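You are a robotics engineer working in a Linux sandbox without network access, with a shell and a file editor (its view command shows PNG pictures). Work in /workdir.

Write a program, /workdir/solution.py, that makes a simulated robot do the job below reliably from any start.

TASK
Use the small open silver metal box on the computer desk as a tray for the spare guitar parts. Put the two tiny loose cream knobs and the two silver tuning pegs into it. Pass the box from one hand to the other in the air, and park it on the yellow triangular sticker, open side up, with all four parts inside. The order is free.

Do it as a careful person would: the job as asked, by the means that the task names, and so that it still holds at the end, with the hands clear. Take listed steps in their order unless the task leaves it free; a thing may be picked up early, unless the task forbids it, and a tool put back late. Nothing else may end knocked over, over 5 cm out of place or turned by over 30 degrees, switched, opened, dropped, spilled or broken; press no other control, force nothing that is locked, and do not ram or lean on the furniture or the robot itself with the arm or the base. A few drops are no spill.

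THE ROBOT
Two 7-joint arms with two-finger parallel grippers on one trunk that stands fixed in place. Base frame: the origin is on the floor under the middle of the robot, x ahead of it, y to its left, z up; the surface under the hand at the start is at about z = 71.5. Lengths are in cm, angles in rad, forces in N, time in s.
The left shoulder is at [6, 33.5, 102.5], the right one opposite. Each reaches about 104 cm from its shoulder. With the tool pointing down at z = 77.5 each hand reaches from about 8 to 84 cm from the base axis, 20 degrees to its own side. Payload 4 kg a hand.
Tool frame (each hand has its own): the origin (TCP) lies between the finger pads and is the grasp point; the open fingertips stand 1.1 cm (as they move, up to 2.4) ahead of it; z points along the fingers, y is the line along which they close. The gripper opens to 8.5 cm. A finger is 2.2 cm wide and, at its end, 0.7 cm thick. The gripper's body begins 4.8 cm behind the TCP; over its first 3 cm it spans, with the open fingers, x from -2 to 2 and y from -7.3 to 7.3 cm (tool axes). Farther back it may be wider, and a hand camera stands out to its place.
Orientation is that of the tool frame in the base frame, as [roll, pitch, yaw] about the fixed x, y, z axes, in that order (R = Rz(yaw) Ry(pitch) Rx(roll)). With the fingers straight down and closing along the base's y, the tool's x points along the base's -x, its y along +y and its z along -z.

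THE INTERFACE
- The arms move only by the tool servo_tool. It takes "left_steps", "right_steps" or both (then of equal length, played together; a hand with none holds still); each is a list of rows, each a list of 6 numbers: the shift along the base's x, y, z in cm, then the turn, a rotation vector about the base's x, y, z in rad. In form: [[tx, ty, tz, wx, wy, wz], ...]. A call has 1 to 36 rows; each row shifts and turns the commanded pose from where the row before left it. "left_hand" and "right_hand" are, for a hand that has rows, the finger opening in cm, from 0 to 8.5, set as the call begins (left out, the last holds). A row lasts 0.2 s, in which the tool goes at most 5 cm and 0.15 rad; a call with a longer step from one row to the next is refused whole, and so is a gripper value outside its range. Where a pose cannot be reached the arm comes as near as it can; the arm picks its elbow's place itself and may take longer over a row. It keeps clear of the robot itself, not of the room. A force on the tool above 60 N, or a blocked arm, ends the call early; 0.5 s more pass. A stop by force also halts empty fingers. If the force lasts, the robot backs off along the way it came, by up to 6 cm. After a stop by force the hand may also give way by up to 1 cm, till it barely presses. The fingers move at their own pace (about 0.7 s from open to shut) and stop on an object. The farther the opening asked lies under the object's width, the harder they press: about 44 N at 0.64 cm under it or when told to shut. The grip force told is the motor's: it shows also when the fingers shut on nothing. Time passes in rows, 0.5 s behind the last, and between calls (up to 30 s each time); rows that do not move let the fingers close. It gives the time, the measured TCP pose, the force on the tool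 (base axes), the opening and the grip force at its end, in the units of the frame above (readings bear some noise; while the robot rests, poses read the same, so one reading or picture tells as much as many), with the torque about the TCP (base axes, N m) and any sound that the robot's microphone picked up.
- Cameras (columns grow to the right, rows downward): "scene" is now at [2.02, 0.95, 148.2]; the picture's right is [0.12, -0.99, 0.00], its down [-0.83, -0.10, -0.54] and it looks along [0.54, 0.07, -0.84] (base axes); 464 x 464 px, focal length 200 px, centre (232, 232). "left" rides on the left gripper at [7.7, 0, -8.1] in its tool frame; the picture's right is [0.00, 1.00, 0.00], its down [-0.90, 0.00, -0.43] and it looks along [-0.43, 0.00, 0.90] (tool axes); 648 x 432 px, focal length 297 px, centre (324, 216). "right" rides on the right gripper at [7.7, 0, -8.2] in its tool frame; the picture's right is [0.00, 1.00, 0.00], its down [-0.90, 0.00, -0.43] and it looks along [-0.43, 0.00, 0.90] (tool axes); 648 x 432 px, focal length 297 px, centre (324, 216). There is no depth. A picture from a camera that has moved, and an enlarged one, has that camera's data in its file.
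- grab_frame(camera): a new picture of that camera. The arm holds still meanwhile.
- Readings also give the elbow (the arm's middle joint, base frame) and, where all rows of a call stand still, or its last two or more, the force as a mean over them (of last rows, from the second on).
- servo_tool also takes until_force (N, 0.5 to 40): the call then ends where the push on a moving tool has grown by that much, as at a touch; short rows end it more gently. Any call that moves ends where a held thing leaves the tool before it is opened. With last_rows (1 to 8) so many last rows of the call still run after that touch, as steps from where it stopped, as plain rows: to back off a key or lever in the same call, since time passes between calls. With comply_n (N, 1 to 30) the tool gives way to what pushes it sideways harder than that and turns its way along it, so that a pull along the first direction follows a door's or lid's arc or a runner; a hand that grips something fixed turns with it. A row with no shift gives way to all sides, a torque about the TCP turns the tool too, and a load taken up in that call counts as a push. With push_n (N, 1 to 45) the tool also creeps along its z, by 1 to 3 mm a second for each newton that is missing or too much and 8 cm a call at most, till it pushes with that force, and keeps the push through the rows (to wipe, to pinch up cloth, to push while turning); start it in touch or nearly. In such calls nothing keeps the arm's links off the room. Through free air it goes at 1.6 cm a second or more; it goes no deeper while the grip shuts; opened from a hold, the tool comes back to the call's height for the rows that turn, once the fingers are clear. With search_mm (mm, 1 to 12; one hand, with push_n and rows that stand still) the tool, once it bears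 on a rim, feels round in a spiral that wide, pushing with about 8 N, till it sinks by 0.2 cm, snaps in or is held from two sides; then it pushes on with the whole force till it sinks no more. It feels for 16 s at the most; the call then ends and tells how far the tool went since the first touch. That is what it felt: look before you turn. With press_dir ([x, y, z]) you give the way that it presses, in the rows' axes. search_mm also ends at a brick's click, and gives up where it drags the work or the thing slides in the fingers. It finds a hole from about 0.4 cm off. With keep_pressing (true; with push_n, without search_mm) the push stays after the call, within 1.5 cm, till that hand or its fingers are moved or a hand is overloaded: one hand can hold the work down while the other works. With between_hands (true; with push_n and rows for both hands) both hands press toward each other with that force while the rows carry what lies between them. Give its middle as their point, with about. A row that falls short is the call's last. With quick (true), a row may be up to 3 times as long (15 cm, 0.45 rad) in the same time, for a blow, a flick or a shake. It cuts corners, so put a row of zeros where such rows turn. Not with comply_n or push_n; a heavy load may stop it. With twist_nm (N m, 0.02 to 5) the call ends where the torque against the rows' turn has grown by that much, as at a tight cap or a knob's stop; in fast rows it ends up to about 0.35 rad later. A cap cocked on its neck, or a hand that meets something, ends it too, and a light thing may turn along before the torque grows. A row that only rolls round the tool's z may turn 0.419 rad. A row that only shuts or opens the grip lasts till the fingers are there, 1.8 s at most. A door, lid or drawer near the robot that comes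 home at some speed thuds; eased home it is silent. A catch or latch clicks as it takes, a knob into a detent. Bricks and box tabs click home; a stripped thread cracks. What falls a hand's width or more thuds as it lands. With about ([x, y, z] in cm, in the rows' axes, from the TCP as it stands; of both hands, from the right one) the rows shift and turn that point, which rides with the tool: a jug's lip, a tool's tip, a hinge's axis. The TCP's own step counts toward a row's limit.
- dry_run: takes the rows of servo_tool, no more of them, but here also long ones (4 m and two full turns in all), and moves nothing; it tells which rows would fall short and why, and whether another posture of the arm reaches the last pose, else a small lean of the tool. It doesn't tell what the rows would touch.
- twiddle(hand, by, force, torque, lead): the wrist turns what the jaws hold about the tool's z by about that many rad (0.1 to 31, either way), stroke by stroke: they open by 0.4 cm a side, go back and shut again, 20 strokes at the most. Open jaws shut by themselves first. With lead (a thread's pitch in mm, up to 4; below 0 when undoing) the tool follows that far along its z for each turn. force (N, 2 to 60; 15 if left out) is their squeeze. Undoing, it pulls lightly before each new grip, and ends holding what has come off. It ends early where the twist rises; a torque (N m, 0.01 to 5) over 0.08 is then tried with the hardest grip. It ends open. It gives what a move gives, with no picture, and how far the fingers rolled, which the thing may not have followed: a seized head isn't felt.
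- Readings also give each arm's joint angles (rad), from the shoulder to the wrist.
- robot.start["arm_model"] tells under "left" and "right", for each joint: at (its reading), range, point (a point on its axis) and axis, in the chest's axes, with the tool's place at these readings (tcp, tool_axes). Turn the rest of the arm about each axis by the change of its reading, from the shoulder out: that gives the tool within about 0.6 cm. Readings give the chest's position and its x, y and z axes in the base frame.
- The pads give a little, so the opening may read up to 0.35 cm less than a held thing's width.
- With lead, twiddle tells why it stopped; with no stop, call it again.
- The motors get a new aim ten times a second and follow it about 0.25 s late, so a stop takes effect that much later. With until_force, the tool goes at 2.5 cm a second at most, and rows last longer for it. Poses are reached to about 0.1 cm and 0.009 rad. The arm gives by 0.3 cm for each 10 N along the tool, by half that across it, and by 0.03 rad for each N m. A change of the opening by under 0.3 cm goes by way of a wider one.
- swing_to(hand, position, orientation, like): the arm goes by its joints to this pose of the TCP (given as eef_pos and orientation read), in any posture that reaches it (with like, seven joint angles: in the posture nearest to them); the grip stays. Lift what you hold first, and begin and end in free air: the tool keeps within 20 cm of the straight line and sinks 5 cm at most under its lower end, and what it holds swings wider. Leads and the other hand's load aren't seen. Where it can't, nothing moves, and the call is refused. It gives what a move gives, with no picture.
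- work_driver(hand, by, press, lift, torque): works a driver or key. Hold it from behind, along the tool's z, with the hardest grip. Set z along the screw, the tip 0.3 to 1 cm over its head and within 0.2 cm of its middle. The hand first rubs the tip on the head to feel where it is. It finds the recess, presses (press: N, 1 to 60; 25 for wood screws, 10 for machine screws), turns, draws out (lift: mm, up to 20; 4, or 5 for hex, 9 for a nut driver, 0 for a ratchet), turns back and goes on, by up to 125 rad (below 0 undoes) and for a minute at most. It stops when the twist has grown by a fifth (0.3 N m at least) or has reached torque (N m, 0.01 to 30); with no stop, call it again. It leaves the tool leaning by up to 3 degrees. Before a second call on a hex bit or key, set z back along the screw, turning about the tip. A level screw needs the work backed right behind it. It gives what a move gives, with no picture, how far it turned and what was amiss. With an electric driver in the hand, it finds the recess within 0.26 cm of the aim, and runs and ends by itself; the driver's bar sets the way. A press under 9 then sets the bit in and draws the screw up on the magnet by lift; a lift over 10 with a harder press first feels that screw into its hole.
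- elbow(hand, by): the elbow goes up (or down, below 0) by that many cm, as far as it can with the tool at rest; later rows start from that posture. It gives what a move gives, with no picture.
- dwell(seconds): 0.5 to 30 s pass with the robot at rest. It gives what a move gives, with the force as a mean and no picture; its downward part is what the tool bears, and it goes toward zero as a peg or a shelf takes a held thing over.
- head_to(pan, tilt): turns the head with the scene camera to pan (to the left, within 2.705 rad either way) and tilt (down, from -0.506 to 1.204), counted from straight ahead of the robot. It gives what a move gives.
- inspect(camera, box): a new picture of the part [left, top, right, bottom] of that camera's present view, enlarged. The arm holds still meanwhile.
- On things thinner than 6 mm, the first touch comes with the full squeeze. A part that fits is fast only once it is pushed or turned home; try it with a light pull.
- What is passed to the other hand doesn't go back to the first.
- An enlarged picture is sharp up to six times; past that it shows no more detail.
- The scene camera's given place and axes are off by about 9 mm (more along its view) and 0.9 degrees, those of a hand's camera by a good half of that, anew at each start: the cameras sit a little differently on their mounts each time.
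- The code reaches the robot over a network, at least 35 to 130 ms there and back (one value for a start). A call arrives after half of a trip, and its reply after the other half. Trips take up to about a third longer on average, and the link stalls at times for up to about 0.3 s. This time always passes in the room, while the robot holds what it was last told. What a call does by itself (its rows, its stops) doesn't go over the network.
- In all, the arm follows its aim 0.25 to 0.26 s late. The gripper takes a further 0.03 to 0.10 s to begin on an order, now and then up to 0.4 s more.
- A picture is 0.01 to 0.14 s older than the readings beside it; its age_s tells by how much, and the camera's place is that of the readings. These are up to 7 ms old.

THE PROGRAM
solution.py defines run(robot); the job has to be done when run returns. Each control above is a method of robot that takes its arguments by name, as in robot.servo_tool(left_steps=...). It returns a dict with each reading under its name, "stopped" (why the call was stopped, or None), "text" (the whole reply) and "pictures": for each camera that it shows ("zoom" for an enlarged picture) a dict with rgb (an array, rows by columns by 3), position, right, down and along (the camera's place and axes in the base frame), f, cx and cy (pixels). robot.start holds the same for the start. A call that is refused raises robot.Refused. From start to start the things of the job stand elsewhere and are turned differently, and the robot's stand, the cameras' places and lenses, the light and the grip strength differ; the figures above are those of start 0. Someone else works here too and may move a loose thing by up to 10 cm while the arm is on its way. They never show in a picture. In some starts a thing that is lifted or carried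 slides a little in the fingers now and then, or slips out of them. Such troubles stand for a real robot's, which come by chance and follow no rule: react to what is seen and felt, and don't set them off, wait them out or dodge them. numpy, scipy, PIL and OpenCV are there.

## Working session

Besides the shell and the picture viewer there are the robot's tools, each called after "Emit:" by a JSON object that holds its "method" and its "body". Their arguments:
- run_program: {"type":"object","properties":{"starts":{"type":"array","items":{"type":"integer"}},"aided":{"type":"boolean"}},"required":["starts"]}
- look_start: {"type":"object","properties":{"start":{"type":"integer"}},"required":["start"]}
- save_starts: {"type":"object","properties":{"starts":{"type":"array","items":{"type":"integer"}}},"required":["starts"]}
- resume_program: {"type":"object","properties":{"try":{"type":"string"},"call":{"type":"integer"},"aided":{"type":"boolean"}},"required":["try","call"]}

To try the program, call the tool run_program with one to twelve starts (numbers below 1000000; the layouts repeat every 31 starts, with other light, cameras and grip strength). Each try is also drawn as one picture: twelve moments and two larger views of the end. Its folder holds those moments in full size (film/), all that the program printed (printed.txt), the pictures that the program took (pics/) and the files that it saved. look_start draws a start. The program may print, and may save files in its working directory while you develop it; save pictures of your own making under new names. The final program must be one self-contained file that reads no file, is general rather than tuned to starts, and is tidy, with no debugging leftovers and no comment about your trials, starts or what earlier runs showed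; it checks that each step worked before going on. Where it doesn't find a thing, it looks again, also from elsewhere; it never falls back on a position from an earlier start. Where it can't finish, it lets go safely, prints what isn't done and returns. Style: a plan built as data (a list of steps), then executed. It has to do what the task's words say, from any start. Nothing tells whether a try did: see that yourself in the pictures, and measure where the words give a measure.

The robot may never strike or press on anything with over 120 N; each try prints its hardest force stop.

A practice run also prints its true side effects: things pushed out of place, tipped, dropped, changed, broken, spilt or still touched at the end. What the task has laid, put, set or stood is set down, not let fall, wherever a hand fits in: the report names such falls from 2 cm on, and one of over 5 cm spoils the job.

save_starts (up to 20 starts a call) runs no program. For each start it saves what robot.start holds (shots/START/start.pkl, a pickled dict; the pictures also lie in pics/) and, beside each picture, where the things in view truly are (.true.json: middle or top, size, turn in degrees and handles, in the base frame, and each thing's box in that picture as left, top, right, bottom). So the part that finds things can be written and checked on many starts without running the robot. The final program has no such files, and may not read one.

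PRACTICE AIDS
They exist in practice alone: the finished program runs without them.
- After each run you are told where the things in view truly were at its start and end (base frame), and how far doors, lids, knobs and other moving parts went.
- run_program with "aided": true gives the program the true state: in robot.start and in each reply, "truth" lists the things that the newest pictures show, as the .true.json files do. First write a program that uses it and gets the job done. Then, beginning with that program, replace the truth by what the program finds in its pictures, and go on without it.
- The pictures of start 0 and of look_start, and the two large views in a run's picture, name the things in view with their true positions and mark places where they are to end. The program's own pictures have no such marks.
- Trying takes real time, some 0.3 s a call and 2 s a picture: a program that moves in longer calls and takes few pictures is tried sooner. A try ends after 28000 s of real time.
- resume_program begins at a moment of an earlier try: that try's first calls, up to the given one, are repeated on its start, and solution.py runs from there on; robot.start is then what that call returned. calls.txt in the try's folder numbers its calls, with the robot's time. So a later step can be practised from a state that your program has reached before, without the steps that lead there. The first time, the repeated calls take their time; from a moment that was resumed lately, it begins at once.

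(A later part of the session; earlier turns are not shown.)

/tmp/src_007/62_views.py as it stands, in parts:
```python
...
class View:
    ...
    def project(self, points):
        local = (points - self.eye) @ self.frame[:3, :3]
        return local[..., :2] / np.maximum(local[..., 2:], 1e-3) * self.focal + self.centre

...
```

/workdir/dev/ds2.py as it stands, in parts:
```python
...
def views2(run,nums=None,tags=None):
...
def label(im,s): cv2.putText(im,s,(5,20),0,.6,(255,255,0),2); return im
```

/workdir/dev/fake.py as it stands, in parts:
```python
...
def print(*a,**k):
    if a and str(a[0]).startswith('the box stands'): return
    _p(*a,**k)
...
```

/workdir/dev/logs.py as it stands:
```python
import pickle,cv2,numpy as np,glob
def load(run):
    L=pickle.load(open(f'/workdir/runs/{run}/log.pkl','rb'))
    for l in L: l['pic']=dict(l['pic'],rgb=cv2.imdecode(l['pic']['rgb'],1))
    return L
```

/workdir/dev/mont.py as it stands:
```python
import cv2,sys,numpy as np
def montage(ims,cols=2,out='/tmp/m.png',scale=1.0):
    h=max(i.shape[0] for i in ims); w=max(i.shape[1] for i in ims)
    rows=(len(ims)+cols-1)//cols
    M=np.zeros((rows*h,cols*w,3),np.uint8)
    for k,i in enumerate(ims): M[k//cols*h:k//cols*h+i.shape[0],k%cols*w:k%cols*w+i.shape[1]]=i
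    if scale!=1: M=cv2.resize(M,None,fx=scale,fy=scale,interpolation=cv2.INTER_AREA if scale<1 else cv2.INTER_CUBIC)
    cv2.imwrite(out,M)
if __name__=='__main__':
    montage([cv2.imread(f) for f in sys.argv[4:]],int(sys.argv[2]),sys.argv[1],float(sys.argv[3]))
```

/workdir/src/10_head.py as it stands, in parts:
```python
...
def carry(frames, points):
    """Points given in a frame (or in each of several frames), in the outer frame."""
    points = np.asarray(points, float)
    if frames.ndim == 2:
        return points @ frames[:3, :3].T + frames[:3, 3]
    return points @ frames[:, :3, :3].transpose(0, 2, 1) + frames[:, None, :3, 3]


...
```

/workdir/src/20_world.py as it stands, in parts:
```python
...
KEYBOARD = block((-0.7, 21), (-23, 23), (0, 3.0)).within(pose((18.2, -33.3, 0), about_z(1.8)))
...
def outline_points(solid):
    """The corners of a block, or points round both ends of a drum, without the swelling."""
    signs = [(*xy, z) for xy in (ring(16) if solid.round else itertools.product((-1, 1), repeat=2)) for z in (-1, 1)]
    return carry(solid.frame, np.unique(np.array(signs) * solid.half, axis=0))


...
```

```bash
cd /workdir; cat src/80_job*; cat dev/trace.py dev/mk.sh
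```

```text
# ---------------------------------------------------------------- the job

class Job:
    """The actions of the plan and the tests of their results. Each action can be begun again after trouble."""

    def __init__(self, robot):
        self.body = Body(robot)
        self.planner = Planner(self.body)
        self.eyes = Eyes(self.body)
        self.has_passed = self.has_reviewed = False

    def holder(self, kind):
        return next((hand for hand, load in self.body.loads.items() if load and load.thing.kind == kind), None)

    def in_the_way(self):
        return [thing for thing in self.body.things
                if thing.kind != "box" and np.linalg.norm(thing.place - self.body.sticker) < 7]

    # Tests.

    def surveyed(self):
        return self.body.sticker is not None

    def sticker_free(self):
        return self.parked() or self.holder("box") or not self.in_the_way()

    def passed(self):
        return self.has_passed

    def parked(self):
        return not self.holder("box") and any(np.linalg.norm(box.place - self.body.sticker) < 1.3
                                              for box in self.body.known("box"))

    def stowed(self, kind, count):
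        return sum(part.kind == kind for part in self.body.contents) >= count

    def reviewed(self):
        return self.has_reviewed

    def hands_clear(self):
        body = self.body
        return not body.held() and all(np.linalg.norm(body.tool(hand)[:3, 3] - thing.place) > 20
                                       for hand in HANDS for thing in body.things)

    # Parts of actions.

    def close_on(self, hand, thing, way, grip):
        """Feels its way from a standoff to a grasp, shuts the fingers and checks that they hold the thing."""
        body = self.body
        passed = sum(1 for _ in itertools.takewhile(lambda tool: body.feel(hand, tool, 0.5, touch=5) < 0.45, way[1:]))
        blocked = passed < len(way) - 1
        if not blocked:
            body.fingers(hand, 0)
        width = body.opening(hand)
        if blocked or not grip.width - 0.4 < width < grip.width + 0.7:
            if thing not in body.held():
                body.lose(thing)
            body.fingers(hand, grip.opening)
            for tool in way[passed::-1]:
                body.line(hand, tool)
            raise Trouble(f"the {hand} hand " + ("was blocked" if blocked else f"shut to {width:.2f} cm")
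                          + f" at the {thing.kind}")
        body.loads[hand] = Load.taken(thing, way[-1], grip)
        body.loads[hand].width = width

    def take(self, thing, *options):
        """Picks a thing up for the first option (hands, sequel) that can be done, after a close look. Tells the hand."""
        body = self.body
        for _ in range(4):
            picks = (self.planner.pick(thing, *option, scooping) for scooping in (False, True) for option in options)
            pick = next(filter(None, picks), None)
            if pick is None:
                body.lose(thing)
                raise Trouble(f"no way to take the {thing.kind}")
            hand, grip, before = pick.hand, pick.grip, thing.frame
            body.rest(OTHER[hand])
            body.fingers(hand, min(grip.opening, body.opening(hand)))
            body.travel(hand, pick.posture)
            body.fingers(hand, grip.opening)
            if self.eyes.check(hand, thing) is False:
                raise Trouble(f"the {thing.kind} is no longer where it was seen")
            if grip.axis is None:
                change = pose(carry(thing.frame, grip.point) - carry(before, grip.point))
            else:
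                change = thing.frame @ np.linalg.inv(before)
            if close(pick.way_in[-1], change @ pick.way_in[-1], 0.5, 0.1):
                self.close_on(hand, thing, change @ pick.way_in, grip)
                for near in body.things:
                    if np.linalg.norm(near.place - thing.place) < 5:
                        near.views = []
                for tool in change @ pick.way_out:
                    body.line(hand, tool, step=0.8)
                return hand
        raise Trouble(f"the {thing.kind} does not stay in place")

    def let_go(self, hand, opening):
        self.body.held()
        self.body.loads[hand] = None
        self.body.fingers(hand, opening)
        self.has_reviewed = False

    def set_down(self, hand, choose):
        """Stands a load on the desk, at the tool pose that a method of the planner chooses."""
        body, eyes, load = self.body, self.eyes, self.body.loads[hand]
        thing = load.thing
        routes, _, tool = choose(hand, load)
        if tool is None:
            raise Trouble(f"no room to set the {thing.kind} down")
        body.rest(OTHER[hand])
        body.travel(hand, routes.best(body.joints(hand)))
        body.line(hand, shifted(tool, 3 * UP))
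        if body.feel(hand, shifted(tool, -UP), step=0.25, touch=3) > (2 if thing.kind == "box" else 3):
            body.line(hand, shifted(tool, HOVER * UP))
            if thing.kind == "box" and eyes.look(OTHER[hand], *eyes.looks_at(thing.place, 26)[0][1:]):
                eyes.check_box_in(hand)
            raise Trouble(f"the {thing.kind} met something above the desk")
        self.let_go(hand, load.grip.opening)
        thing.frame, thing.views = tool @ load.frame, []
        body.line(hand, backed(body.tool(hand), STANDOFF))
        eyes.confirm(thing, hand)

    def put_aside(self, kinds=("knob", "peg")):
        for kind in kinds:
            if self.holder(kind):
                self.set_down(self.holder(kind), self.planner.aside)

    # Actions.

    def look_around(self):
        self.eyes.survey()

    def free_sticker(self):
        self.put_aside()
        for part in self.in_the_way()[:1]:
            self.take(part, (HANDS, self.planner.aside))
            self.put_aside()

    def pass_box(self):
        """Where the giver cannot take the box as it stands, it is first set down in a better place."""
        body, planner = self.body, self.planner
        giver, taker = "right", "left"
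        self.put_aside()
        if not self.holder("box"):
            self.take(self.eyes.find("box"), ([giver], planner.meeting), (HANDS, planner.aside))
        if self.holder("box") != giver:
            return self.put_aside(["box"])
        load = body.loads[giver]
        body.rest(taker)
        routes, _, take = planner.meeting(giver, load)
        if take is None:
            self.put_aside(["box"])
            raise Trouble("no place to pass the box")
        body.travel(giver, routes.best(body.joints(giver)))
        planned = body.tool(giver) @ load.frame @ take.tool
        routes = body.routes(taker, [backed(planned, STANDOFF), planned], body.other_arm(taker))
        if not len(routes):
            raise Trouble("the box is out of the other hand's reach")
        body.fingers(taker, take.grip.opening)
        taken = Load.taken(Thing("box", np.eye(4)), take.tool, take.grip)
        body.travel(taker, routes.best(body.joints(taker), planner.park(taker, taken)[0] or None))
        self.eyes.check_box_in(giver)
        tool = body.tool(giver) @ load.frame @ take.tool
        if not close(planned, tool, 1.2, 0.12):
            raise Trouble(f"the box has slid in the {giver} hand")
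        body.held()
        self.close_on(taker, load.thing, [backed(tool, back) for back in (STANDOFF, STANDOFF / 2, 0)], take.grip)
        self.let_go(giver, load.grip.opening)
        self.has_passed = True
        body.line(giver, backed(body.tool(giver), STANDOFF))
        self.eyes.check_box_in(taker)

    def park_box(self):
        self.put_aside()
        if not self.holder("box"):
            box = self.eyes.find("box")
            if self.parked():
                return
            self.take(box, (["left"], self.planner.park))
        self.set_down(self.holder("box"), self.planner.park)

    def stow(self, kind, _):
        """Puts a part into the box. A hand that cannot reach in there sets it down for the other one."""
        body, planner, eyes = self.body, self.planner, self.eyes
        box, hand = eyes.find("box"), self.holder(kind)
        if not hand:
            self.put_aside()
            part = eyes.find(kind)
            if part is None:
                return
            hand = self.take(part, (HANDS, planner.drop), (HANDS, planner.aside))
        load = body.loads[hand]
        routes, _, tool = planner.drop(hand, load)
        if tool is None:
            return self.put_aside()
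        before = box.frame
        body.rest(OTHER[hand])
        body.travel(hand, routes.best(body.joints(hand)))
        if eyes.check(hand, box) is False or not close(before, box.frame, 0.6, 0.1):
            raise Trouble("the box is no longer where it was parked")
        tool = box.frame @ np.linalg.inv(before) @ tool
        body.line(hand, shifted(tool, (HOVER - 0.5) * UP))
        body.feel(hand, tool, step=0.5, touch=2.5)
        if body.held() and load.thing.bottom() - box.place[2] > FLOOR + 2:
            body.line(hand, shifted(tool, HOVER * UP), step=0.8)
            box.views = []
            self.put_aside()
            raise Trouble(f"the {kind} was stopped above the box's floor")
        self.let_go(hand, load.width + RELEASE)
        part = load.thing
        part.views, part.frame = [], shifted(part.frame, (box.place[2] + FLOOR - part.bottom()) * UP)
        body.line(hand, shifted(tool, HOVER * UP), step=0.8)
        eyes.check_stowed(hand, part, box)
        if not eyes.confirm(box, hand) or not inside(box, part):
            part.views = []
            raise Trouble(f"the box was gone from under the {kind}")
        body.stow(part, box)

    def review(self):
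        """Looks from well away at the box, and round it for any part that was not seen to lie in it."""
        body, eyes = self.body, self.eyes
        box = eyes.find("box")
        views = eyes.look_from(eyes.looks_at(box.place, 36))
        if not views or not eyes.check(views[-1].hand, box):
            raise Trouble("the box was not seen where it was parked")
        for kind in {part.kind for part in body.contents if not part.views}:
            score, stray = eyes.pick_out_near(kind, views, box.place, STRAY + 2)
            if score > SURE[kind]:
                body.contents.remove(next(part for part in body.contents if part.kind == kind and not part.views))
                body.things.append(stray)
                raise Trouble(f"a {kind} lies beside the box")
        self.has_reviewed = True

    def clear_hands(self):
        """Takes both hands away, after setting down whatever they still hold."""
        self.put_aside(["knob", "peg", "box"])
        for hand in HANDS:
            self.body.rest(hand)


@dataclass(frozen=True)
class Step:
    name: str
    action: Callable
    done: Callable
    arguments: tuple = ()
    needs: Callable = Job.surveyed


PLAN = [
    Step("find the desk and the things on it", Job.look_around, Job.surveyed, needs=lambda job: True),
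    Step("take parts off the sticker", Job.free_sticker, Job.sticker_free),
    Step("pass the box from the right hand to the left", Job.pass_box, Job.passed),
    Step("park the box on the sticker", Job.park_box, Job.parked, needs=Job.passed),
    Step("put the first knob into the box", Job.stow, Job.stowed, ("knob", 1), Job.parked),
    Step("put the second knob into the box", Job.stow, Job.stowed, ("knob", 2), Job.parked),
    Step("put the first peg into the box", Job.stow, Job.stowed, ("peg", 1), Job.parked),
    Step("put the second peg into the box", Job.stow, Job.stowed, ("peg", 2), Job.parked),
    Step("look the result over", Job.review, Job.reviewed, needs=Job.parked),
    Step("take the hands away", Job.clear_hands, Job.hands_clear),
]
ATTEMPTS = 8


def run(robot):
    """Always works on the first step that is not done, so that what has come undone is done again."""
    job, attempts = Job(robot), Counter()

    def undone():
        return [step for step in PLAN if not (step.needs(job) and step.done(job, *step.arguments))]

    while step := next((step for step in undone() if step.needs(job) and attempts[step] < ATTEMPTS), None):
        attempts[step] += 1
        try:
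            step.action(job, *step.arguments)
        except Trouble as trouble:
            print(f"trouble in '{step.name}': {trouble}")
    for step in undone():
        print("not done:", step.name)
    if not undone():
        print("the box stands on the sticker with all four parts in it")


import pickle, time as _time, sys as _sys
_f=open('trace.txt','w',buffering=1); _print=print; LOG=[]; _job=[]; _n=[0]; _truth=[None]; _sc=[]
def print(*a,**k):
    _print(*a,**k,file=_f)
    if not str(a[0]).startswith('  '): _print(*a,**k)
np.set_printoptions(precision=2,suppress=True,linewidth=170)
NAMES={'open pedal shell':'box','spare guitar knob':'knob','spare tuning peg':'peg'}
def _L(p):
    d=_job[0].body.desk; return p if d is None else carry(np.linalg.inv(d),p)
_call=Body.call
def _traced(self,control,**k):
    try: r=_call(self,control,**k)
    except Trouble:
        print('  REFUSED',control,k.get('hand'),np.array(k.get('like',0)),'from',self.joints(k.get('hand','left'))); raise
    _n[0]+=1
    if r.get('pictures') and 'truth' in r: _truth[0]=r['truth']
    if 'left_eef_pos' in r:
        h=k.get('hand') or('left' if 'left_steps' in k else 'right'); T=self.tool(h)
        snd=[v for kk,v in r.items() if 'sound' in kk or 'heard' in kk]
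        print(f"    #{_n[0]} t{r['time_s']} {control[:5]} {h[0]} {_L(T[:3,3])} az{heading(T[:3,2]):.0f} t{np.degrees(np.arccos(min(1,-T[2,2]))):.0f} w{r[h+'_width']} F{np.linalg.norm(r[h+'_contact_force']):.1f} {snd or ''} {'STOP '+str(r['stopped'])[-60:] if r['stopped'] else ''}")
    return r
Body.call=_traced
_snap=Eyes.snap
def _sn(s,hand,*a):
    v=_snap(s,hand,*a); b=s.body
    fr=_sys._getframe(1); tag=fr.f_code.co_name
    LOG.append(dict(n=_n[0],tag=tag,cam=hand,zoom=bool(a),focal=v.focal,centre=v.centre,told=v.told,truth=_truth[0],desk=b.desk,
        things=[(t.kind,t.frame) for t in b.things],contents=[(t.kind,t.frame) for t in b.contents],loads={h:l and(l.thing.kind,l.frame,l.width) for h,l in b.loads.items()},
        st={k:x for k,x in b.state.items() if k not in('pictures','text','truth','arm_model')}))
    return v
Eyes.snap=_sn
_fit=fit
def fit(*a,**k):
    r=_fit(*a,**k); _sc.append((round(float(r[1]),2),r[0])); return r
def _err(t,seen=None):
    c=[x for l in LOG[::-1] for x in(l['truth'] or []) if NAMES.get(x['name'])==t.kind] if seen else [x for x in _truth[0] or [] if NAMES.get(x['name'])==t.kind]
    if not c: return ''
    bl=t.balls(); P=carry(t.frame,bl[:,:3]); mid=carry(t.frame,(0,0,{'box':1.8,'knob':.9,'peg':1.5}[t.kind]))
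    x=min(c,key=lambda x:np.linalg.norm(mid-x['centre'])); dy=heading(t.frame[:3,0])-x['yaw']-(90 if t.kind=='box' else 0); m=180 if t.kind=='box' else 360
    return f"err{mid-x['centre']}"+('' if t.kind=='knob' else f" yaw{(dy+m/2)%m-m/2:.0f}")+f" lean{lean(t.frame):.0f}/{x['tilt']}"
def _wrap(name,show):
    f=getattr(Eyes,name)
    def g(s,*a,**k):
        n=len(_sc); t0=_time.process_time(); r=f(s,*a,**k); print(f'  {name} #{_n[0]}',[x[0] for x in _sc[n:]],show(s,r,[x[1] for x in _sc[n:]],*a),f'{_time.process_time()-t0:.0f}s'); return r
    setattr(Eyes,name,g)
_wrap('pick_out',lambda s,r,F,kind,*a:f'{kind} {r[0]:.2f} '+(f'{_L(r[1].place)} {_err(r[1],1)}' if r[1] else ''))
_wrap('pick_out_inside',lambda s,r,F,kind,*a:f'{kind} {r}')
_wrap('check',lambda s,r,F,h,t:f'{t.kind} {r} {_L(t.place)} {_err(t)}')
_wrap('check_box_in',lambda s,r,F,h:f'{F[0].kind} moved{(np.linalg.inv(LOG[-1]["loads"][h][1])@np.linalg.inv(s.body.tool(h))@F[0].frame)[:3,3]} {_err(F[0])}')
_wrap('check_stowed',lambda s,r,F,h,t,b:f'{t.kind} seen={bool(t.views)} {carry(np.linalg.inv(b.frame),t.place)} {_err(t)}')
def _sv(s,r,F):
    m=[t['centre'] for t in s.body.robot.start.get('truth',[]) if t['name']=='wireless microphone']
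    return f"desk {s.body.desk[:3,3]} yaw{heading(s.body.desk[:3,0]):.1f} true {m and(m[0][0]-8.2,m[0][1]+40.4)} sticker {_L(s.body.sticker)} {s.mounts} {s.woods}"
_wrap('survey',_sv)
_ji=Job.__init__
def _j(s,r): _ji(s,r); _job.append(s)
Job.__init__=_j
_run=run
def run(robot):
    try: _run(robot)
    finally:
        print('cpu',round(_time.process_time()),'sim',_job[0].body.state['time_s']); _f.close(); e=_job[0].eyes
        pickle.dump(dict(log=LOG,mounts=e.mounts,woods=e.woods,desk=e.body.desk),open('log.pkl','wb'))
cd /workdir; cat src/*.py $1 > solution.py; python3 -m py_compile solution.py; wc -l solution.py
```

```bash
cd /workdir; export OMP_NUM_THREADS=1; sh dev/mk.sh; cat dev/fake.py | head -80; (timeout 560 python3 dev/fake.py 0 4 10 > /tmp/f1.txt 2>&1 &) ; timeout 560 python3 dev/fake.py 16 8 3 > /tmp/f2.txt 2>&1; sleep 20; tail -n 30 /tmp/f1.txt /tmp/f2.txt
```

```text
2156 solution.py
"""kinematic stand-in: runs the job offline with truth from shots"""
import sys,pickle,time,json,types
import glob
for f in sorted(glob.glob('/workdir/src/[1-6]*.py')): exec(compile(open(f).read(),f,'exec'))
np.set_printoptions(precision=1,suppress=True,linewidth=170)
def truth(s):
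    T={}
    for c in['scene','left','right']:
        for t in json.load(open(f'/workdir/shots/{s}/pics/000_{c}.true.json'))['things']: T[(t['name'],tuple(t['centre']))]=t
    return list(T.values())
def desc(T):
    z=T[:3,2]; return f"az{heading(z):4.0f} t{np.degrees(np.arccos(min(1,-z[2]))):2.0f}{'F' if T[2,0]>.01 else ' '}"
VERB=False
class Robot:
    class Refused(Exception): pass
    def __init__(s,n):
        s.start=pickle.load(open(f'/workdir/shots/{n}/start.pkl','rb')); s.st=dict(s.start); s.T=truth(n); s.arms={h:Arm(s.start,h) for h in HANDS}; s.t=0; s.n=0; s.shut=1.; s.track=[]
    def set(s,h,q):
        T=s.arms[h].forward(q)[0][0]; s.st=dict(s.st); s.n+=1
        s.st.update({h+'_joint angles':list(q),h+'_eef_pos':T[:3,3],h+'_orientation':Rotation.from_matrix(T[:3,:3]).as_euler('xyz'),'stopped':None})
        b=s.body; l=b.loads[h]
        s.hi=max(getattr(s,'hi',0),T[2,3]); s.back=min(getattr(s,'back',99),T[0,3])
        if l: s.track.append((l.thing.kind,carry(np.linalg.inv(b.desk)@T,l.frame[:3,3])))
        if VERB: print(f'   {s.t:5.0f} {h[0]}',carry(np.linalg.inv(b.desk),T[:3,3]),desc(T),q,f'clr{s.arms[h].clearance(q,b.balls(h),b.obstacles(h))[0]:.1f}',l.thing.kind if l else '')
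        return s.st
    def swing_to(s,hand,position,orientation,like):
        s.t+=1+2.9*np.abs(np.array(like)-s.st[hand+'_joint angles']).max(); return s.set(hand,np.array(like))
    def servo_tool(s,**k):
        h='left' if 'left_steps' in k else 'right'; q=np.array(s.st[h+'_joint angles']); T=s.arms[h].forward(q)[0][0]
        for r in k[h+'_steps']:
            T=pose(T[:3,3]+r[:3],Rotation.from_rotvec(r[3:]).as_matrix()@T[:3,:3]); q=s.arms[h].follow(q,T)[0][0]; s.t+=.2
        s.t+=.5; o=s.set(h,q)
        if h+'_hand' in k: o[h+'_width']=k[h+'_hand'] or s.shut
        return o
RealEyes=Eyes
class Eyes(RealEyes):
    def __init__(s,body): RealEyes.__init__(s,body); body.robot.body=body
    def snap(s,hand,*a): return types.SimpleNamespace(hand=hand,without=lambda t:types.SimpleNamespace(hand=hand))
    def survey(s):
        b=s.body; T=b.robot.T; g=lambda n:[t for t in T if t['name']==n]
        m=g('wireless microphone')[0]['centre']; b.desk=pose((m[0]-8.2,m[1]+40.4,71.5))
        for h in HANDS: b.line(h,shifted(b.tool(h),UP*(114-b.tool(h)[2,3])),step=3)
        b.doubt=1.5
        for v in STRIP_LOOKS:
            if not s.look(*v): print('no view',v)
        b.doubt=0
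        for v in RISER_LOOKS:
            if not s.look(*v): print('no view',v)
        t=g('open pedal shell')[0]; box=Thing('box',pose((*t['centre'][:2],71.5),about_z(t['yaw']+90)),[1])
        pegs=[Thing('peg',pose((*t['centre'][:2],71.5),about_z(t['yaw'])),[1]) for t in g('spare tuning peg')]
        knobs=[Thing('knob',b.desk@pose(p),[1]) for p in[(30.3,-74.4,9.9),(29.8,-76.1,9.9)]]
        b.things=[box]+pegs+knobs; t=g('triangle sticker')[0]; b.sticker=np.array([*t['centre'][:2],71.5])-1.5*about_z(t['yaw'])[:,1]
        print(f'  survey t{b.robot.t:.0f} cpu{time.process_time()-T0:.0f}')
    def check(s,h,t): t.views=[1]; return True
    def check_box_in(s,*a): pass
    def check_stowed(s,h,p,b): p.views=[1]
exec(open('/workdir/src/80_job.py').read())
_co=Job.close_on
def co(self,hand,thing,way,grip):
    self.body.robot.shut=grip.width; print(f'  {hand[0]} takes {thing.kind} w{grip.width} {desc(way[-1])}',end=';'); _co(self,hand,thing,way,grip)
Job.close_on=co
def risk(tr):
    P=np.vstack([np.linspace(a,b,int(np.linalg.norm(b-a))+2)[:-1] for a,b in zip(tr,tr[1:])]); N=np.random.default_rng(0).normal(size=(200,2))
    h=np.maximum(P[:,2]-ground(P)[:,2],0); Q=P[:,None,:2]+N*(.5+.35*h)[:,None,None]; x,y=Q[...,0],Q[...,1]
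    off=((x<0)|(y>0)).mean(); kb=((x>17.3)&(y>-56.3)&(y<-10.5)).mean(); RISK.append((off*len(P),kb*len(P),len(P)))
    return f' off{off:.2f} kb{kb:.2f} h{h.mean():.1f} len{len(P)}'
RISK=[]
_lg=Job.let_go
def lg(self,hand,o):
    t=self.body.loads[hand].thing; _lg(self,hand,o); r=self.body.robot; loc=np.linalg.inv(self.body.desk if t.kind=='box' else self.body.known('box')[0].frame)@t.frame
    tr=np.array([p for k,p in r.track]); r.track=[]; G=Obstacles(CLEAR_GROUND).distance(tr)
    print(f' > {desc(self.body.tool(hand))} {loc[:3,3]} yaw{heading(loc[:3,0]):.0f} lean{lean(loc):.0f} risk{risk(tr)} t{r.t:.0f} n{r.n} cpu{time.process_time()-T0:.0f}',flush=True)
Job.let_go=lg
_p=print
def print(*a,**k):
    if a and str(a[0]).startswith('the box stands'): return
    _p(*a,**k)
if __name__=='__main__':
    VERB='-v' in sys.argv
    for n in[int(a) for a in sys.argv[1:] if a!='-v']:
==> /tmp/f1.txt <==
  survey t58 cpu6
  r takes box w6.6 az-128 t10 ;  l takes box w6.6 az-135 t28 ; > az  45 t10  [  7. -22.   6.] yaw-135 lean0 risk off0.00 kb0.00 h4.4 len11 t99 n32 cpu26
 > az  59 t28  [ 7.6 -4.9 -1. ] yaw59 lean0 risk off0.01 kb0.00 h3.7 len24 t127 n43 cpu33
  r takes knob w1.1 az -70 t48 ; > az  59 t40  [3.9 0.  0.5] yaw70 lean8 risk off0.02 kb0.29 h4.8 len101 t176 n69 cpu49
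  r takes knob w1.1 az -40 t35 ; > az  59 t35  [ 1.5 -0.   0.5] yaw40 lean0 risk off0.00 kb0.19 h4.4 len137 t223 n98 cpu62
  l takes peg w0.6 az   0 t 0 ; > az 164 t 0  [-3.3  0.   0.5] yaw-98 lean0 risk off0.00 kb0.00 h5.4 len25 t259 n114 cpu69
  l takes peg w0.6 az  40 t42 ; > az  74 t40  [-0.9  0.5  0.5] yaw90 lean2 risk off0.01 kb0.00 h4.1 len70 t296 n137 cpu83
  risk cm [  2.9  54.8 368. ]
  END 0 t323 hi117 back26 cpu83
start 4
  survey t71 cpu7
  r takes box w0.25 az   1 t28 ;  l takes box w6.6 az -75 t28 ; > az  15 t28  [  7. -22.   6.] yaw105 lean0 risk off0.03 kb0.00 h3.3 len27 t106 n43 cpu19
 > az  48 t28  [ 8.8 -4.5 -1. ] yaw-132 lean0 risk off0.00 kb0.00 h4.2 len44 t136 n57 cpu22
  r takes knob w1.1 az -30 t28 ; > az   6 t28  [17.2 15.9 -1. ] yaw168 lean0 risk off0.00 kb0.39 h13.0 len99 t181 n80 cpu38
  l takes knob w1.1 az   0 t20 ; > az  48 t20  [-3.9 -0.   0.5] yaw-144 lean0 risk off0.04 kb0.00 h5.4 len35 t218 n97 cpu62
  r takes knob w1.1 az -50 t48F; > az  48 t48F [-1.5  0.   1.1] yaw-130 lean0 risk off0.00 kb0.37 h9.3 len107 t277 n124 cpu76
  l takes peg w0.6 az   0 t 0 ; > az-116 t 0  [3.3 0.  0.5] yaw-72 lean0 risk off0.00 kb0.00 h5.5 len22 t312 n141 cpu84
  l takes peg w0.6 az  10 t48 ; > az -42 t48  [0.6 0.  0.5] yaw-64 lean0 risk off0.01 kb0.00 h4.2 len87 t360 n166 cpu98
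  risk cm [  3.4  78.  421. ]
  END 4 t377 hi120 back26 cpu99
start 10
  survey t55 cpu4
  r takes box w6.6 az-119 t20 ;  l takes box w6.6 az-150 t20 ; > az  30 t20  [ 10. -22.   6.] yaw-150 lean0 risk off0.00 kb0.00 h4.3 len10 t92 n32 cpu32
 > az-119 t20  [13.6 -6.8 -1. ] yaw-119 lean0 risk off0.00 kb0.00 h4.4 len17 t116 n42 cpu34
  r takes knob w1.1 az -70 t48 ; > az  61 t40  [-3.9 -0.   0.5] yaw-110 lean8 risk off0.00 kb0.21 h4.3 len97 t166 n68 cpu47
  r takes knob w1.1 az -40 t28 ; > az  61 t28  [-1.5  0.   0.5] yaw-140 lean0 risk off0.00 kb0.21 h4.5 len100 t228 n98 cpu61
  l takes peg w0.6 az   0 t 0 ; > az 124 t 0  [ 3.3 -0.   0.5] yaw-89 lean0 risk off0.00 kb0.00 h4.9 len19 t261 n113 cpu81
  l takes peg w0.6 az-150 t28 ; > az 151 t28  [0.6 0.  0.5] yaw-82 lean0 risk off0.00 kb0.00 h4.1 len46 t287 n128 cpu96
  risk cm [  0.4  41.4 289. ]
  END 10 t299 hi115 back26 cpu97

==> /tmp/f2.txt <==
start 16
  survey t69 cpu7
  r takes box w0.25 az   5 t35 ;  l takes box w6.6 az 150 t20 ; > az  60 t35  [  7. -22.   6.] yaw-30 lean0 risk off0.00 kb0.00 h3.5 len23 t109 n41 cpu19
 > az-124 t20  [  5.5 -10.7  -1. ] yaw56 lean0 risk off0.00 kb0.00 h3.4 len17 t134 n51 cpu25
  r takes knob w1.1 az -60 t42 ; > az  56 t40  [3.9 0.  0.5] yaw60 lean2 risk off0.00 kb0.50 h8.4 len99 t180 n75 cpu43
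  r takes knob w1.1 az -40 t35 ; > az  56 t35  [1.5 0.  0.5] yaw40 lean0 risk off0.01 kb0.31 h11.5 len109 t222 n102 cpu58
  l takes peg w0.6 az   0 t 0 ; > az  97 t 0  [-3.3  0.   0.5] yaw-98 lean0 risk off0.01 kb0.00 h5.2 len25 t262 n120 cpu65
  l takes peg w0.6 az  30 t42 ; > az -49 t42  [-0.6  0.   0.5] yaw88 lean0 risk off0.01 kb0.00 h4.5 len87 t313 n148 cpu86
  risk cm [  1.9  83.6 360. ]
  END 16 t343 hi128 back26 cpu86
start 8
  survey t51 cpu4
  r takes box w6.6 az -82 t28 ;  l takes box w6.6 az-135 t10 ; > az  45 t28  [ 10. -16.   6.] yaw-135 lean0 risk off0.11 kb0.00 h3.9 len50 t96 n38 cpu16
 > az-121 t10  [13.6 -6.8 -1. ] yaw-121 lean0 risk off0.00 kb0.00 h3.9 len13 t120 n49 cpu18
  l takes knob w1.1 az -70 t48 ; > az  59 t40  [-3.9 -0.   0.5] yaw-110 lean8 risk off0.00 kb0.03 h4.9 len128 t186 n83 cpu35
  r takes knob w1.1 az -40 t35 ; > az  59 t35  [-1.5 -0.   0.5] yaw-140 lean0 risk off0.00 kb0.16 h4.2 len117 t266 n118 cpu50
  l takes peg w0.6 az   0 t 0 ; > az -97 t 0  [ 3.3 -0.   0.5] yaw82 lean0 risk off0.00 kb0.00 h4.5 len27 t298 n134 cpu56
  l takes peg w0.6 az  20 t28 ; > az 134 t28  [ 0.6 -0.   0.5] yaw-87 lean0 risk off0.10 kb0.35 h16.3 len127 t346 n165 cpu77
  risk cm [ 18.3  68.4 462. ]
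  END 8 t365 hi114 back25 cpu77
start 3
  survey t52 cpu5
  r takes box w6.6 az  -5 t20 ;  l takes box w6.6 az-135 t20 ; > az  45 t20  [  7. -22.   6.] yaw-135 lean0 risk off0.01 kb0.00 h4.9 len2 t86 n30 cpu39
 > az  64 t20  [ 4.1 -5.6 -1. ] yaw64 lean0 risk off0.01 kb0.00 h3.3 len26 t114 n41 cpu43
  r takes knob w1.1 az -70 t48 ; > az  64 t40  [3.9 0.  0.5] yaw70 lean8 risk off0.01 kb0.24 h4.4 len102 t172 n70 cpu56
  r takes knob w1.1 az -40 t28 ; > az  64 t28  [ 1.5 -0.   0.5] yaw40 lean0 risk off0.00 kb0.22 h4.0 len108 t219 n98 cpu68
  l takes peg w0.6 az -70 t20 ; > az 154 t20  [-3.3 -0.   0.5] yaw-91 lean0 risk off0.01 kb0.00 h4.2 len43 t265 n118 cpu75
  l takes peg w0.6 az  10 t20 ; > az 169 t15  [-0.9 -0.1  0.7] yaw91 lean5 risk off0.01 kb0.00 h4.0 len72 t303 n140 cpu95
  risk cm [  3.2  48.4 353. ]
  END 3 t322 hi115 back26 cpu96
```

```bash
cd /workdir; cat dev/pre38.py dev/x1.py; cat dev/ds2.py; cat dev/sub.py; ls runs/009_start51 runs/009_start51/pics | head -40
```

```text
DESK=np.array([[0.9999939076577904, 0.003490651415223735, 0.0, 40.05712805242274], [-0.003490651415223735, 0.9999939076577904, 0.0, 40.12765105592236], [0.0, 0.0, 1.0, 71.50186698346457], [0.0, 0.0, 0.0, 1.0]])
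MOUNTS={h:np.array(v) for h,v in {'left': [0.05529265177913632, -0.17606425791426833, 0.738904752790169, -0.002100042758002433, 0.0031790565765765252, 0.008814321197682582], 'right': [-0.4979393058662896, 0.18373751508012587, -0.2426642331457521, 0.006116986324274101, 0.007462313890977188, -0.0017863854857512332]}.items()}
WOODS={'left': 0.8937758505344391, 'right': 0.8969798292982039}

def setup(robot):
    job=Job(robot); b=job.body; b.desk=DESK; job.eyes.mounts=MOUNTS; job.eyes.woods=WOODS; return job,b,job.eyes
def probes(b):
    M=b.desk@MONITOR; out=[]; F=b.furniture()+TRUNK; OF=Obstacles(F[:4]+F[5:]); bl=hand_balls(1.2)
    for y,az,t,d,z in[(14,-52,66,1.6,10.3),(13,-55,72,2.6,10.3),(12.2,-56,76,2.8,10.4)]:
        T=tip_tool(carry(M,(d,y,z)),az,t,1)
        out.append(('right','screen',scoop(b,'right',T,OF,bl)[0]+[shifted(T,2.2*about_z(az)[:,0])]))
    for t in(72,80):
        T=tip_tool(carry(b.desk,(5,-33,0)),-70,t,1); out.append(('left','desk',[shifted(T,9*UP),shifted(T,-.3*UP)]))
    return out
def _run(robot):
    job,b,e=setup(robot); M=b.desk@MONITOR
    b.things=[Thing('box',b.desk@pose((14,-7,0),about_z(54))),Thing('peg',b.desk@pose((5.2,-46.8,0))),Thing('peg',b.desk@pose((12.5,-23.7,0)))]
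    F=b.furniture()
    for h,name,C in probes(b):
        b.rest(OTHER[h]); b.fingers(h,1.2); A=C[0]
        r=b.routes(h,[A]); print(name,len(r),b.obstacles(h).clearance(A,b.balls(h)))
        if not len(r): continue
        try:
            Q=r.first; room=9
            for B in C: Q,ok=b.arms[h].follow(Q,B,12); room=np.minimum(room,b.arms[h].gaps(Q,HAND_BODY,Obstacles(F))[1].min(1)-9*(b.arms[h].slack(Q)<.05))
            b.travel(h,r.first[np.argmax(np.minimum(room,3)-.2*r.costs_from(b.joints(h)))]); done=[]
            for B in C:
                short=b.feel(h,B,.25,2)
                if short>.45: break
                done.append(B)
            T=b.tool(h); bl=hand_balls(b.opening(h))
            c=[Obstacles([s]).clearance(T,bl) for s in F]; i=int(np.argmin(c)); k=np.argmin(Obstacles([F[i]]).distance(carry(T,bl[:,:3]))-bl[:,3])
            print(name,'short %.2f'%short,'tip',carry(np.linalg.inv(M if name=='screen' else b.desk)@T,(0,0,2.4)),'model %.2f'%c[i],i,bl[k],'F',b.state[h+'_contact_force'],b.state[h+'_torque'],'links %.1f'%b.arms[h].gaps(b.joints(h),HAND_BODY,Obstacles(F))[1].min())
            e.snap(h)
            for B in done[::-1]: b.line(h,B,.8)
        except Trouble as tr: print(tr)
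"""views of runs logged by trace.py"""
exec(open('/workdir/dev/ds.py').read())
def views2(run,nums=None,tags=None):
    d=glob.glob(f'/workdir/runs/{run}')[0]; P=pickle.load(open(d+'/log.pkl','rb')); V=[]
    F=sorted(f for f in glob.glob(d+'/pics/*.png') if 'scene' not in f and '/000_' not in f); assert len(F)==len(P['log'])
    for l,f in zip(P['log'],F):
        if nums and l['n'] not in nums or tags and l['tag'] not in tags: continue
        rgb=cv2.imread(f)[...,::-1].copy()
        st=l['st']; sol=[s.within(P['desk']) for s in FURNITURE[1:]]
        for h in HANDS: sol+=hand_solids(tool_of(st,h),st[h+'_width'])
        v=View(rgb,l['focal'],l['centre'],l['told'],l['cam'],Obstacles(sol)).mount(P['mounts'][l['cam']]); v.wood=P['woods'][l['cam']]
        v.n=l['n']; v.tag=l['tag']; v.truth=l['truth'] or []; v.things=true_things(v.truth); v.desk=P['desk']; v.st=st; v.log=l; v.belief=[Thing(k,f) for k,f in l['things']]; V.append(v)
    return V
def label(im,s): cv2.putText(im,s,(5,20),0,.6,(255,255,0),2); return im
def sub(f,a,b,n=1):
    p='/workdir/src/'+f+'.py'; s=open(p).read(); assert s.count(a)>=1,(f,a); assert n!=1 or s.count(a)==1,(f,a,s.count(a)); open(p,'w').write(s.replace(a,b))
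def between(f,a,b,new):
    p='/workdir/src/'+f+'.py'; s=open(p).read(); i=s.index(a); j=s.index(b,i) if b else len(s); open(p,'w').write(s[:i]+new+s[j:])
runs/009_start51:
calls.txt
film
film.png
log.pkl
pics
printed.txt
solution.py
trace.txt

runs/009_start51/pics:
000_left.json
000_left.png
000_right.json
000_right.png
000_scene.json
000_scene.png
004_scene.json
004_scene.png
005_left.json
005_left.png
006_right.json
006_right.png
010_left.json
010_left.png
013_left.json
013_left.png
015_left.json
015_left.png
018_left.json
018_left.png
023_right.json
023_right.png
025_right.json
025_right.png
028_right.json
028_right.png
030_right.json
030_right.png
037_right.json
```

```bash
cd /workdir; export OMP_NUM_THREADS=1; cat dev/ds.py; cat > dev/k1.py <<'E'
exec(open('/workdir/dev/ds2.py').read())
V=views2('009_start51',nums=[128,130,224,226])
ims=[]
for v in V:
    im=v.rgb.copy()
    for s in [KEYBOARD]:
        P=carry(v.desk,outline_points(s)); 
        for p in v.project(P): cv2.circle(im,tuple(np.int32(p)),3,(255,0,0),-1)
    ims.append(label(im,f'{v.n} {v.cam}'))
cv2.imwrite('/tmp/k1.png',np.vstack([np.hstack(ims[:2]),np.hstack(ims[2:4])])[...,::-1])
for t in V[0].truth: print(t['name'],np.round(carry(np.linalg.inv(V[0].desk),t['centre']),1),t.get('size'),t.get('yaw'),t.get('tilt'))
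E
python3 dev/k1.py
```

```text
"""dataset helpers: logged pictures as calibrated views"""
import sys,pickle,time,json,types,os,glob
for f in sorted(glob.glob('/workdir/src/[1-6]*.py')): exec(compile(open(f).read(),f,'exec'))
from logs import load
from mont import montage
np.set_printoptions(precision=2,suppress=True,linewidth=170)
NAMES={'open pedal shell':'box','spare guitar knob':'knob','spare tuning peg':'peg'}
def true_things(truth):
    out=[]
    for t in truth:
        k=NAMES.get(t['name'])
        if k: out.append(Thing(k,pose((*t['centre'][:2],t['foot_top_z'][0]),about_z(t['yaw']+(90 if k=='box' else 0))))); out[-1].tilt=t['tilt']
    return out
def tool_of(st,h): return pose(st[h+'_eef_pos'],Rotation.from_euler('xyz',st[h+'_orientation']).as_matrix())
def views(run):
    L=load(run); f=f'/workdir/runs/{run}/cal.pkl'; V=[]
    for l in L:
        st=l['st']; sol=[s.within(l['desk']) for s in FURNITURE[1:]]
        for h in HANDS: sol+=hand_solids(tool_of(st,h),st[h+'_width'])
        v=View.of(l['pic'],l['cam'],Obstacles(sol)); v.tag=l['tag']; v.truth=l['truth']; v.things=true_things(l['truth']); v.desk=l['desk']; v.st=st; v.run=run; V.append(v)
    if not os.path.exists(f):
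        cal={h:calibrate([v for v in V if v.hand==h and v.tag in('up','survey')],V[-1].desk) for h in HANDS}; pickle.dump(cal,open(f,'wb')); print(run,cal)
    cal=pickle.load(open(f,'rb'))
    for v in V: v.mount(cal[v.hand][0])
    G=plane_grid(V[0].desk,(1,16),(-70,-1),0,1.)
    for h in HANDS:
        w=np.median(np.concatenate([v.sample(v.warmth(),G)[v.shows(G)] for v in V if v.hand==h and v.tag=='survey']))
        for v in V:
            if v.hand==h: v.wood=float(w)
    return V
def dots(v,t,col=(0,255,0),im=None,step=.12):
    im=v.rgb[...,::-1].copy() if im is None else im
    for p in v.project(carry(t.frame,contour(t,v.eye,step)[0])):
        if np.abs(p).max()<3000: cv2.circle(im,(p*16).astype(int),12,col,-1,cv2.LINE_AA,4)
    return im
def draw(v,solids,col=(0,255,0),im=None):
    im=v.rgb[...,::-1].copy() if im is None else im
    for s in solids:
        p=v.project(outline_points(s))
        if np.abs(p).max()<5000: cv2.polylines(im,[(cv2.convexHull(p.astype(np.float32))*16).astype(np.int32)],True,col,1,cv2.LINE_AA,4)
    return imTraceback (most recent call last):
  File "/workdir/dev/k1.py", line 9, in <module>
    ims.append(label(im,f'{v.n} {v.cam}'))
                                 ^^^^^
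AttributeError: 'View' object has no attribute 'cam'
```

View /tmp/k1.png

```text
The path /tmp/k1.png does not exist. Please provide a valid path.
```

```bash
cd /workdir; export OMP_NUM_THREADS=1; sed -i 's/v.cam/v.hand/' dev/k1.py; python3 dev/k1.py
```

```text
spare guitar knob [ 31.  -47.3   2.7] [1.5, 1.5, 1.8] -30.0 103
open pedal shell [ 9.  -6.3  1.9] [6.6, 12.0, 3.6] 152.0 0
spare guitar knob [10.8 -3.2  1.4] [1.5, 1.5, 1.8] 13.0 0
spare tuning peg [ 12.6 -17.3   1.5] [4.3, 1.8, 3.0] 23.0 0
spare tuning peg [ 11.3 -55.4   1.5] [4.3, 1.8, 3.0] 32.0 0
triangle sticker [ 8.3 -8.  -0. ] [12.5, 9.0, 0.1] 169.0 0
headphone cord [ 33.2 -41.6   7.3] None None None
guitar pick [ 27.1 -60.1   8.6] [2.6, 3.0, 0.1] -70.0 0
keypad seven key [ 27.6 -47.4   2.4] None None None
keypad eight key [ 27.7 -49.2   2.4] None None None
number lock key [ 29.4 -47.3   2.5] None None None
keypad slash key [ 29.5 -49.1   2.5] None None None
keypad four key [ 25.8 -47.4   2.3] None None None
keypad five key [ 25.9 -49.2   2.2] None None None
keypad nine key [ 27.8 -51.    2.4] None None None
guitar pick [ 24.7 -63.    8.6] [2.6, 3.0, 0.1] 10.0 0
```

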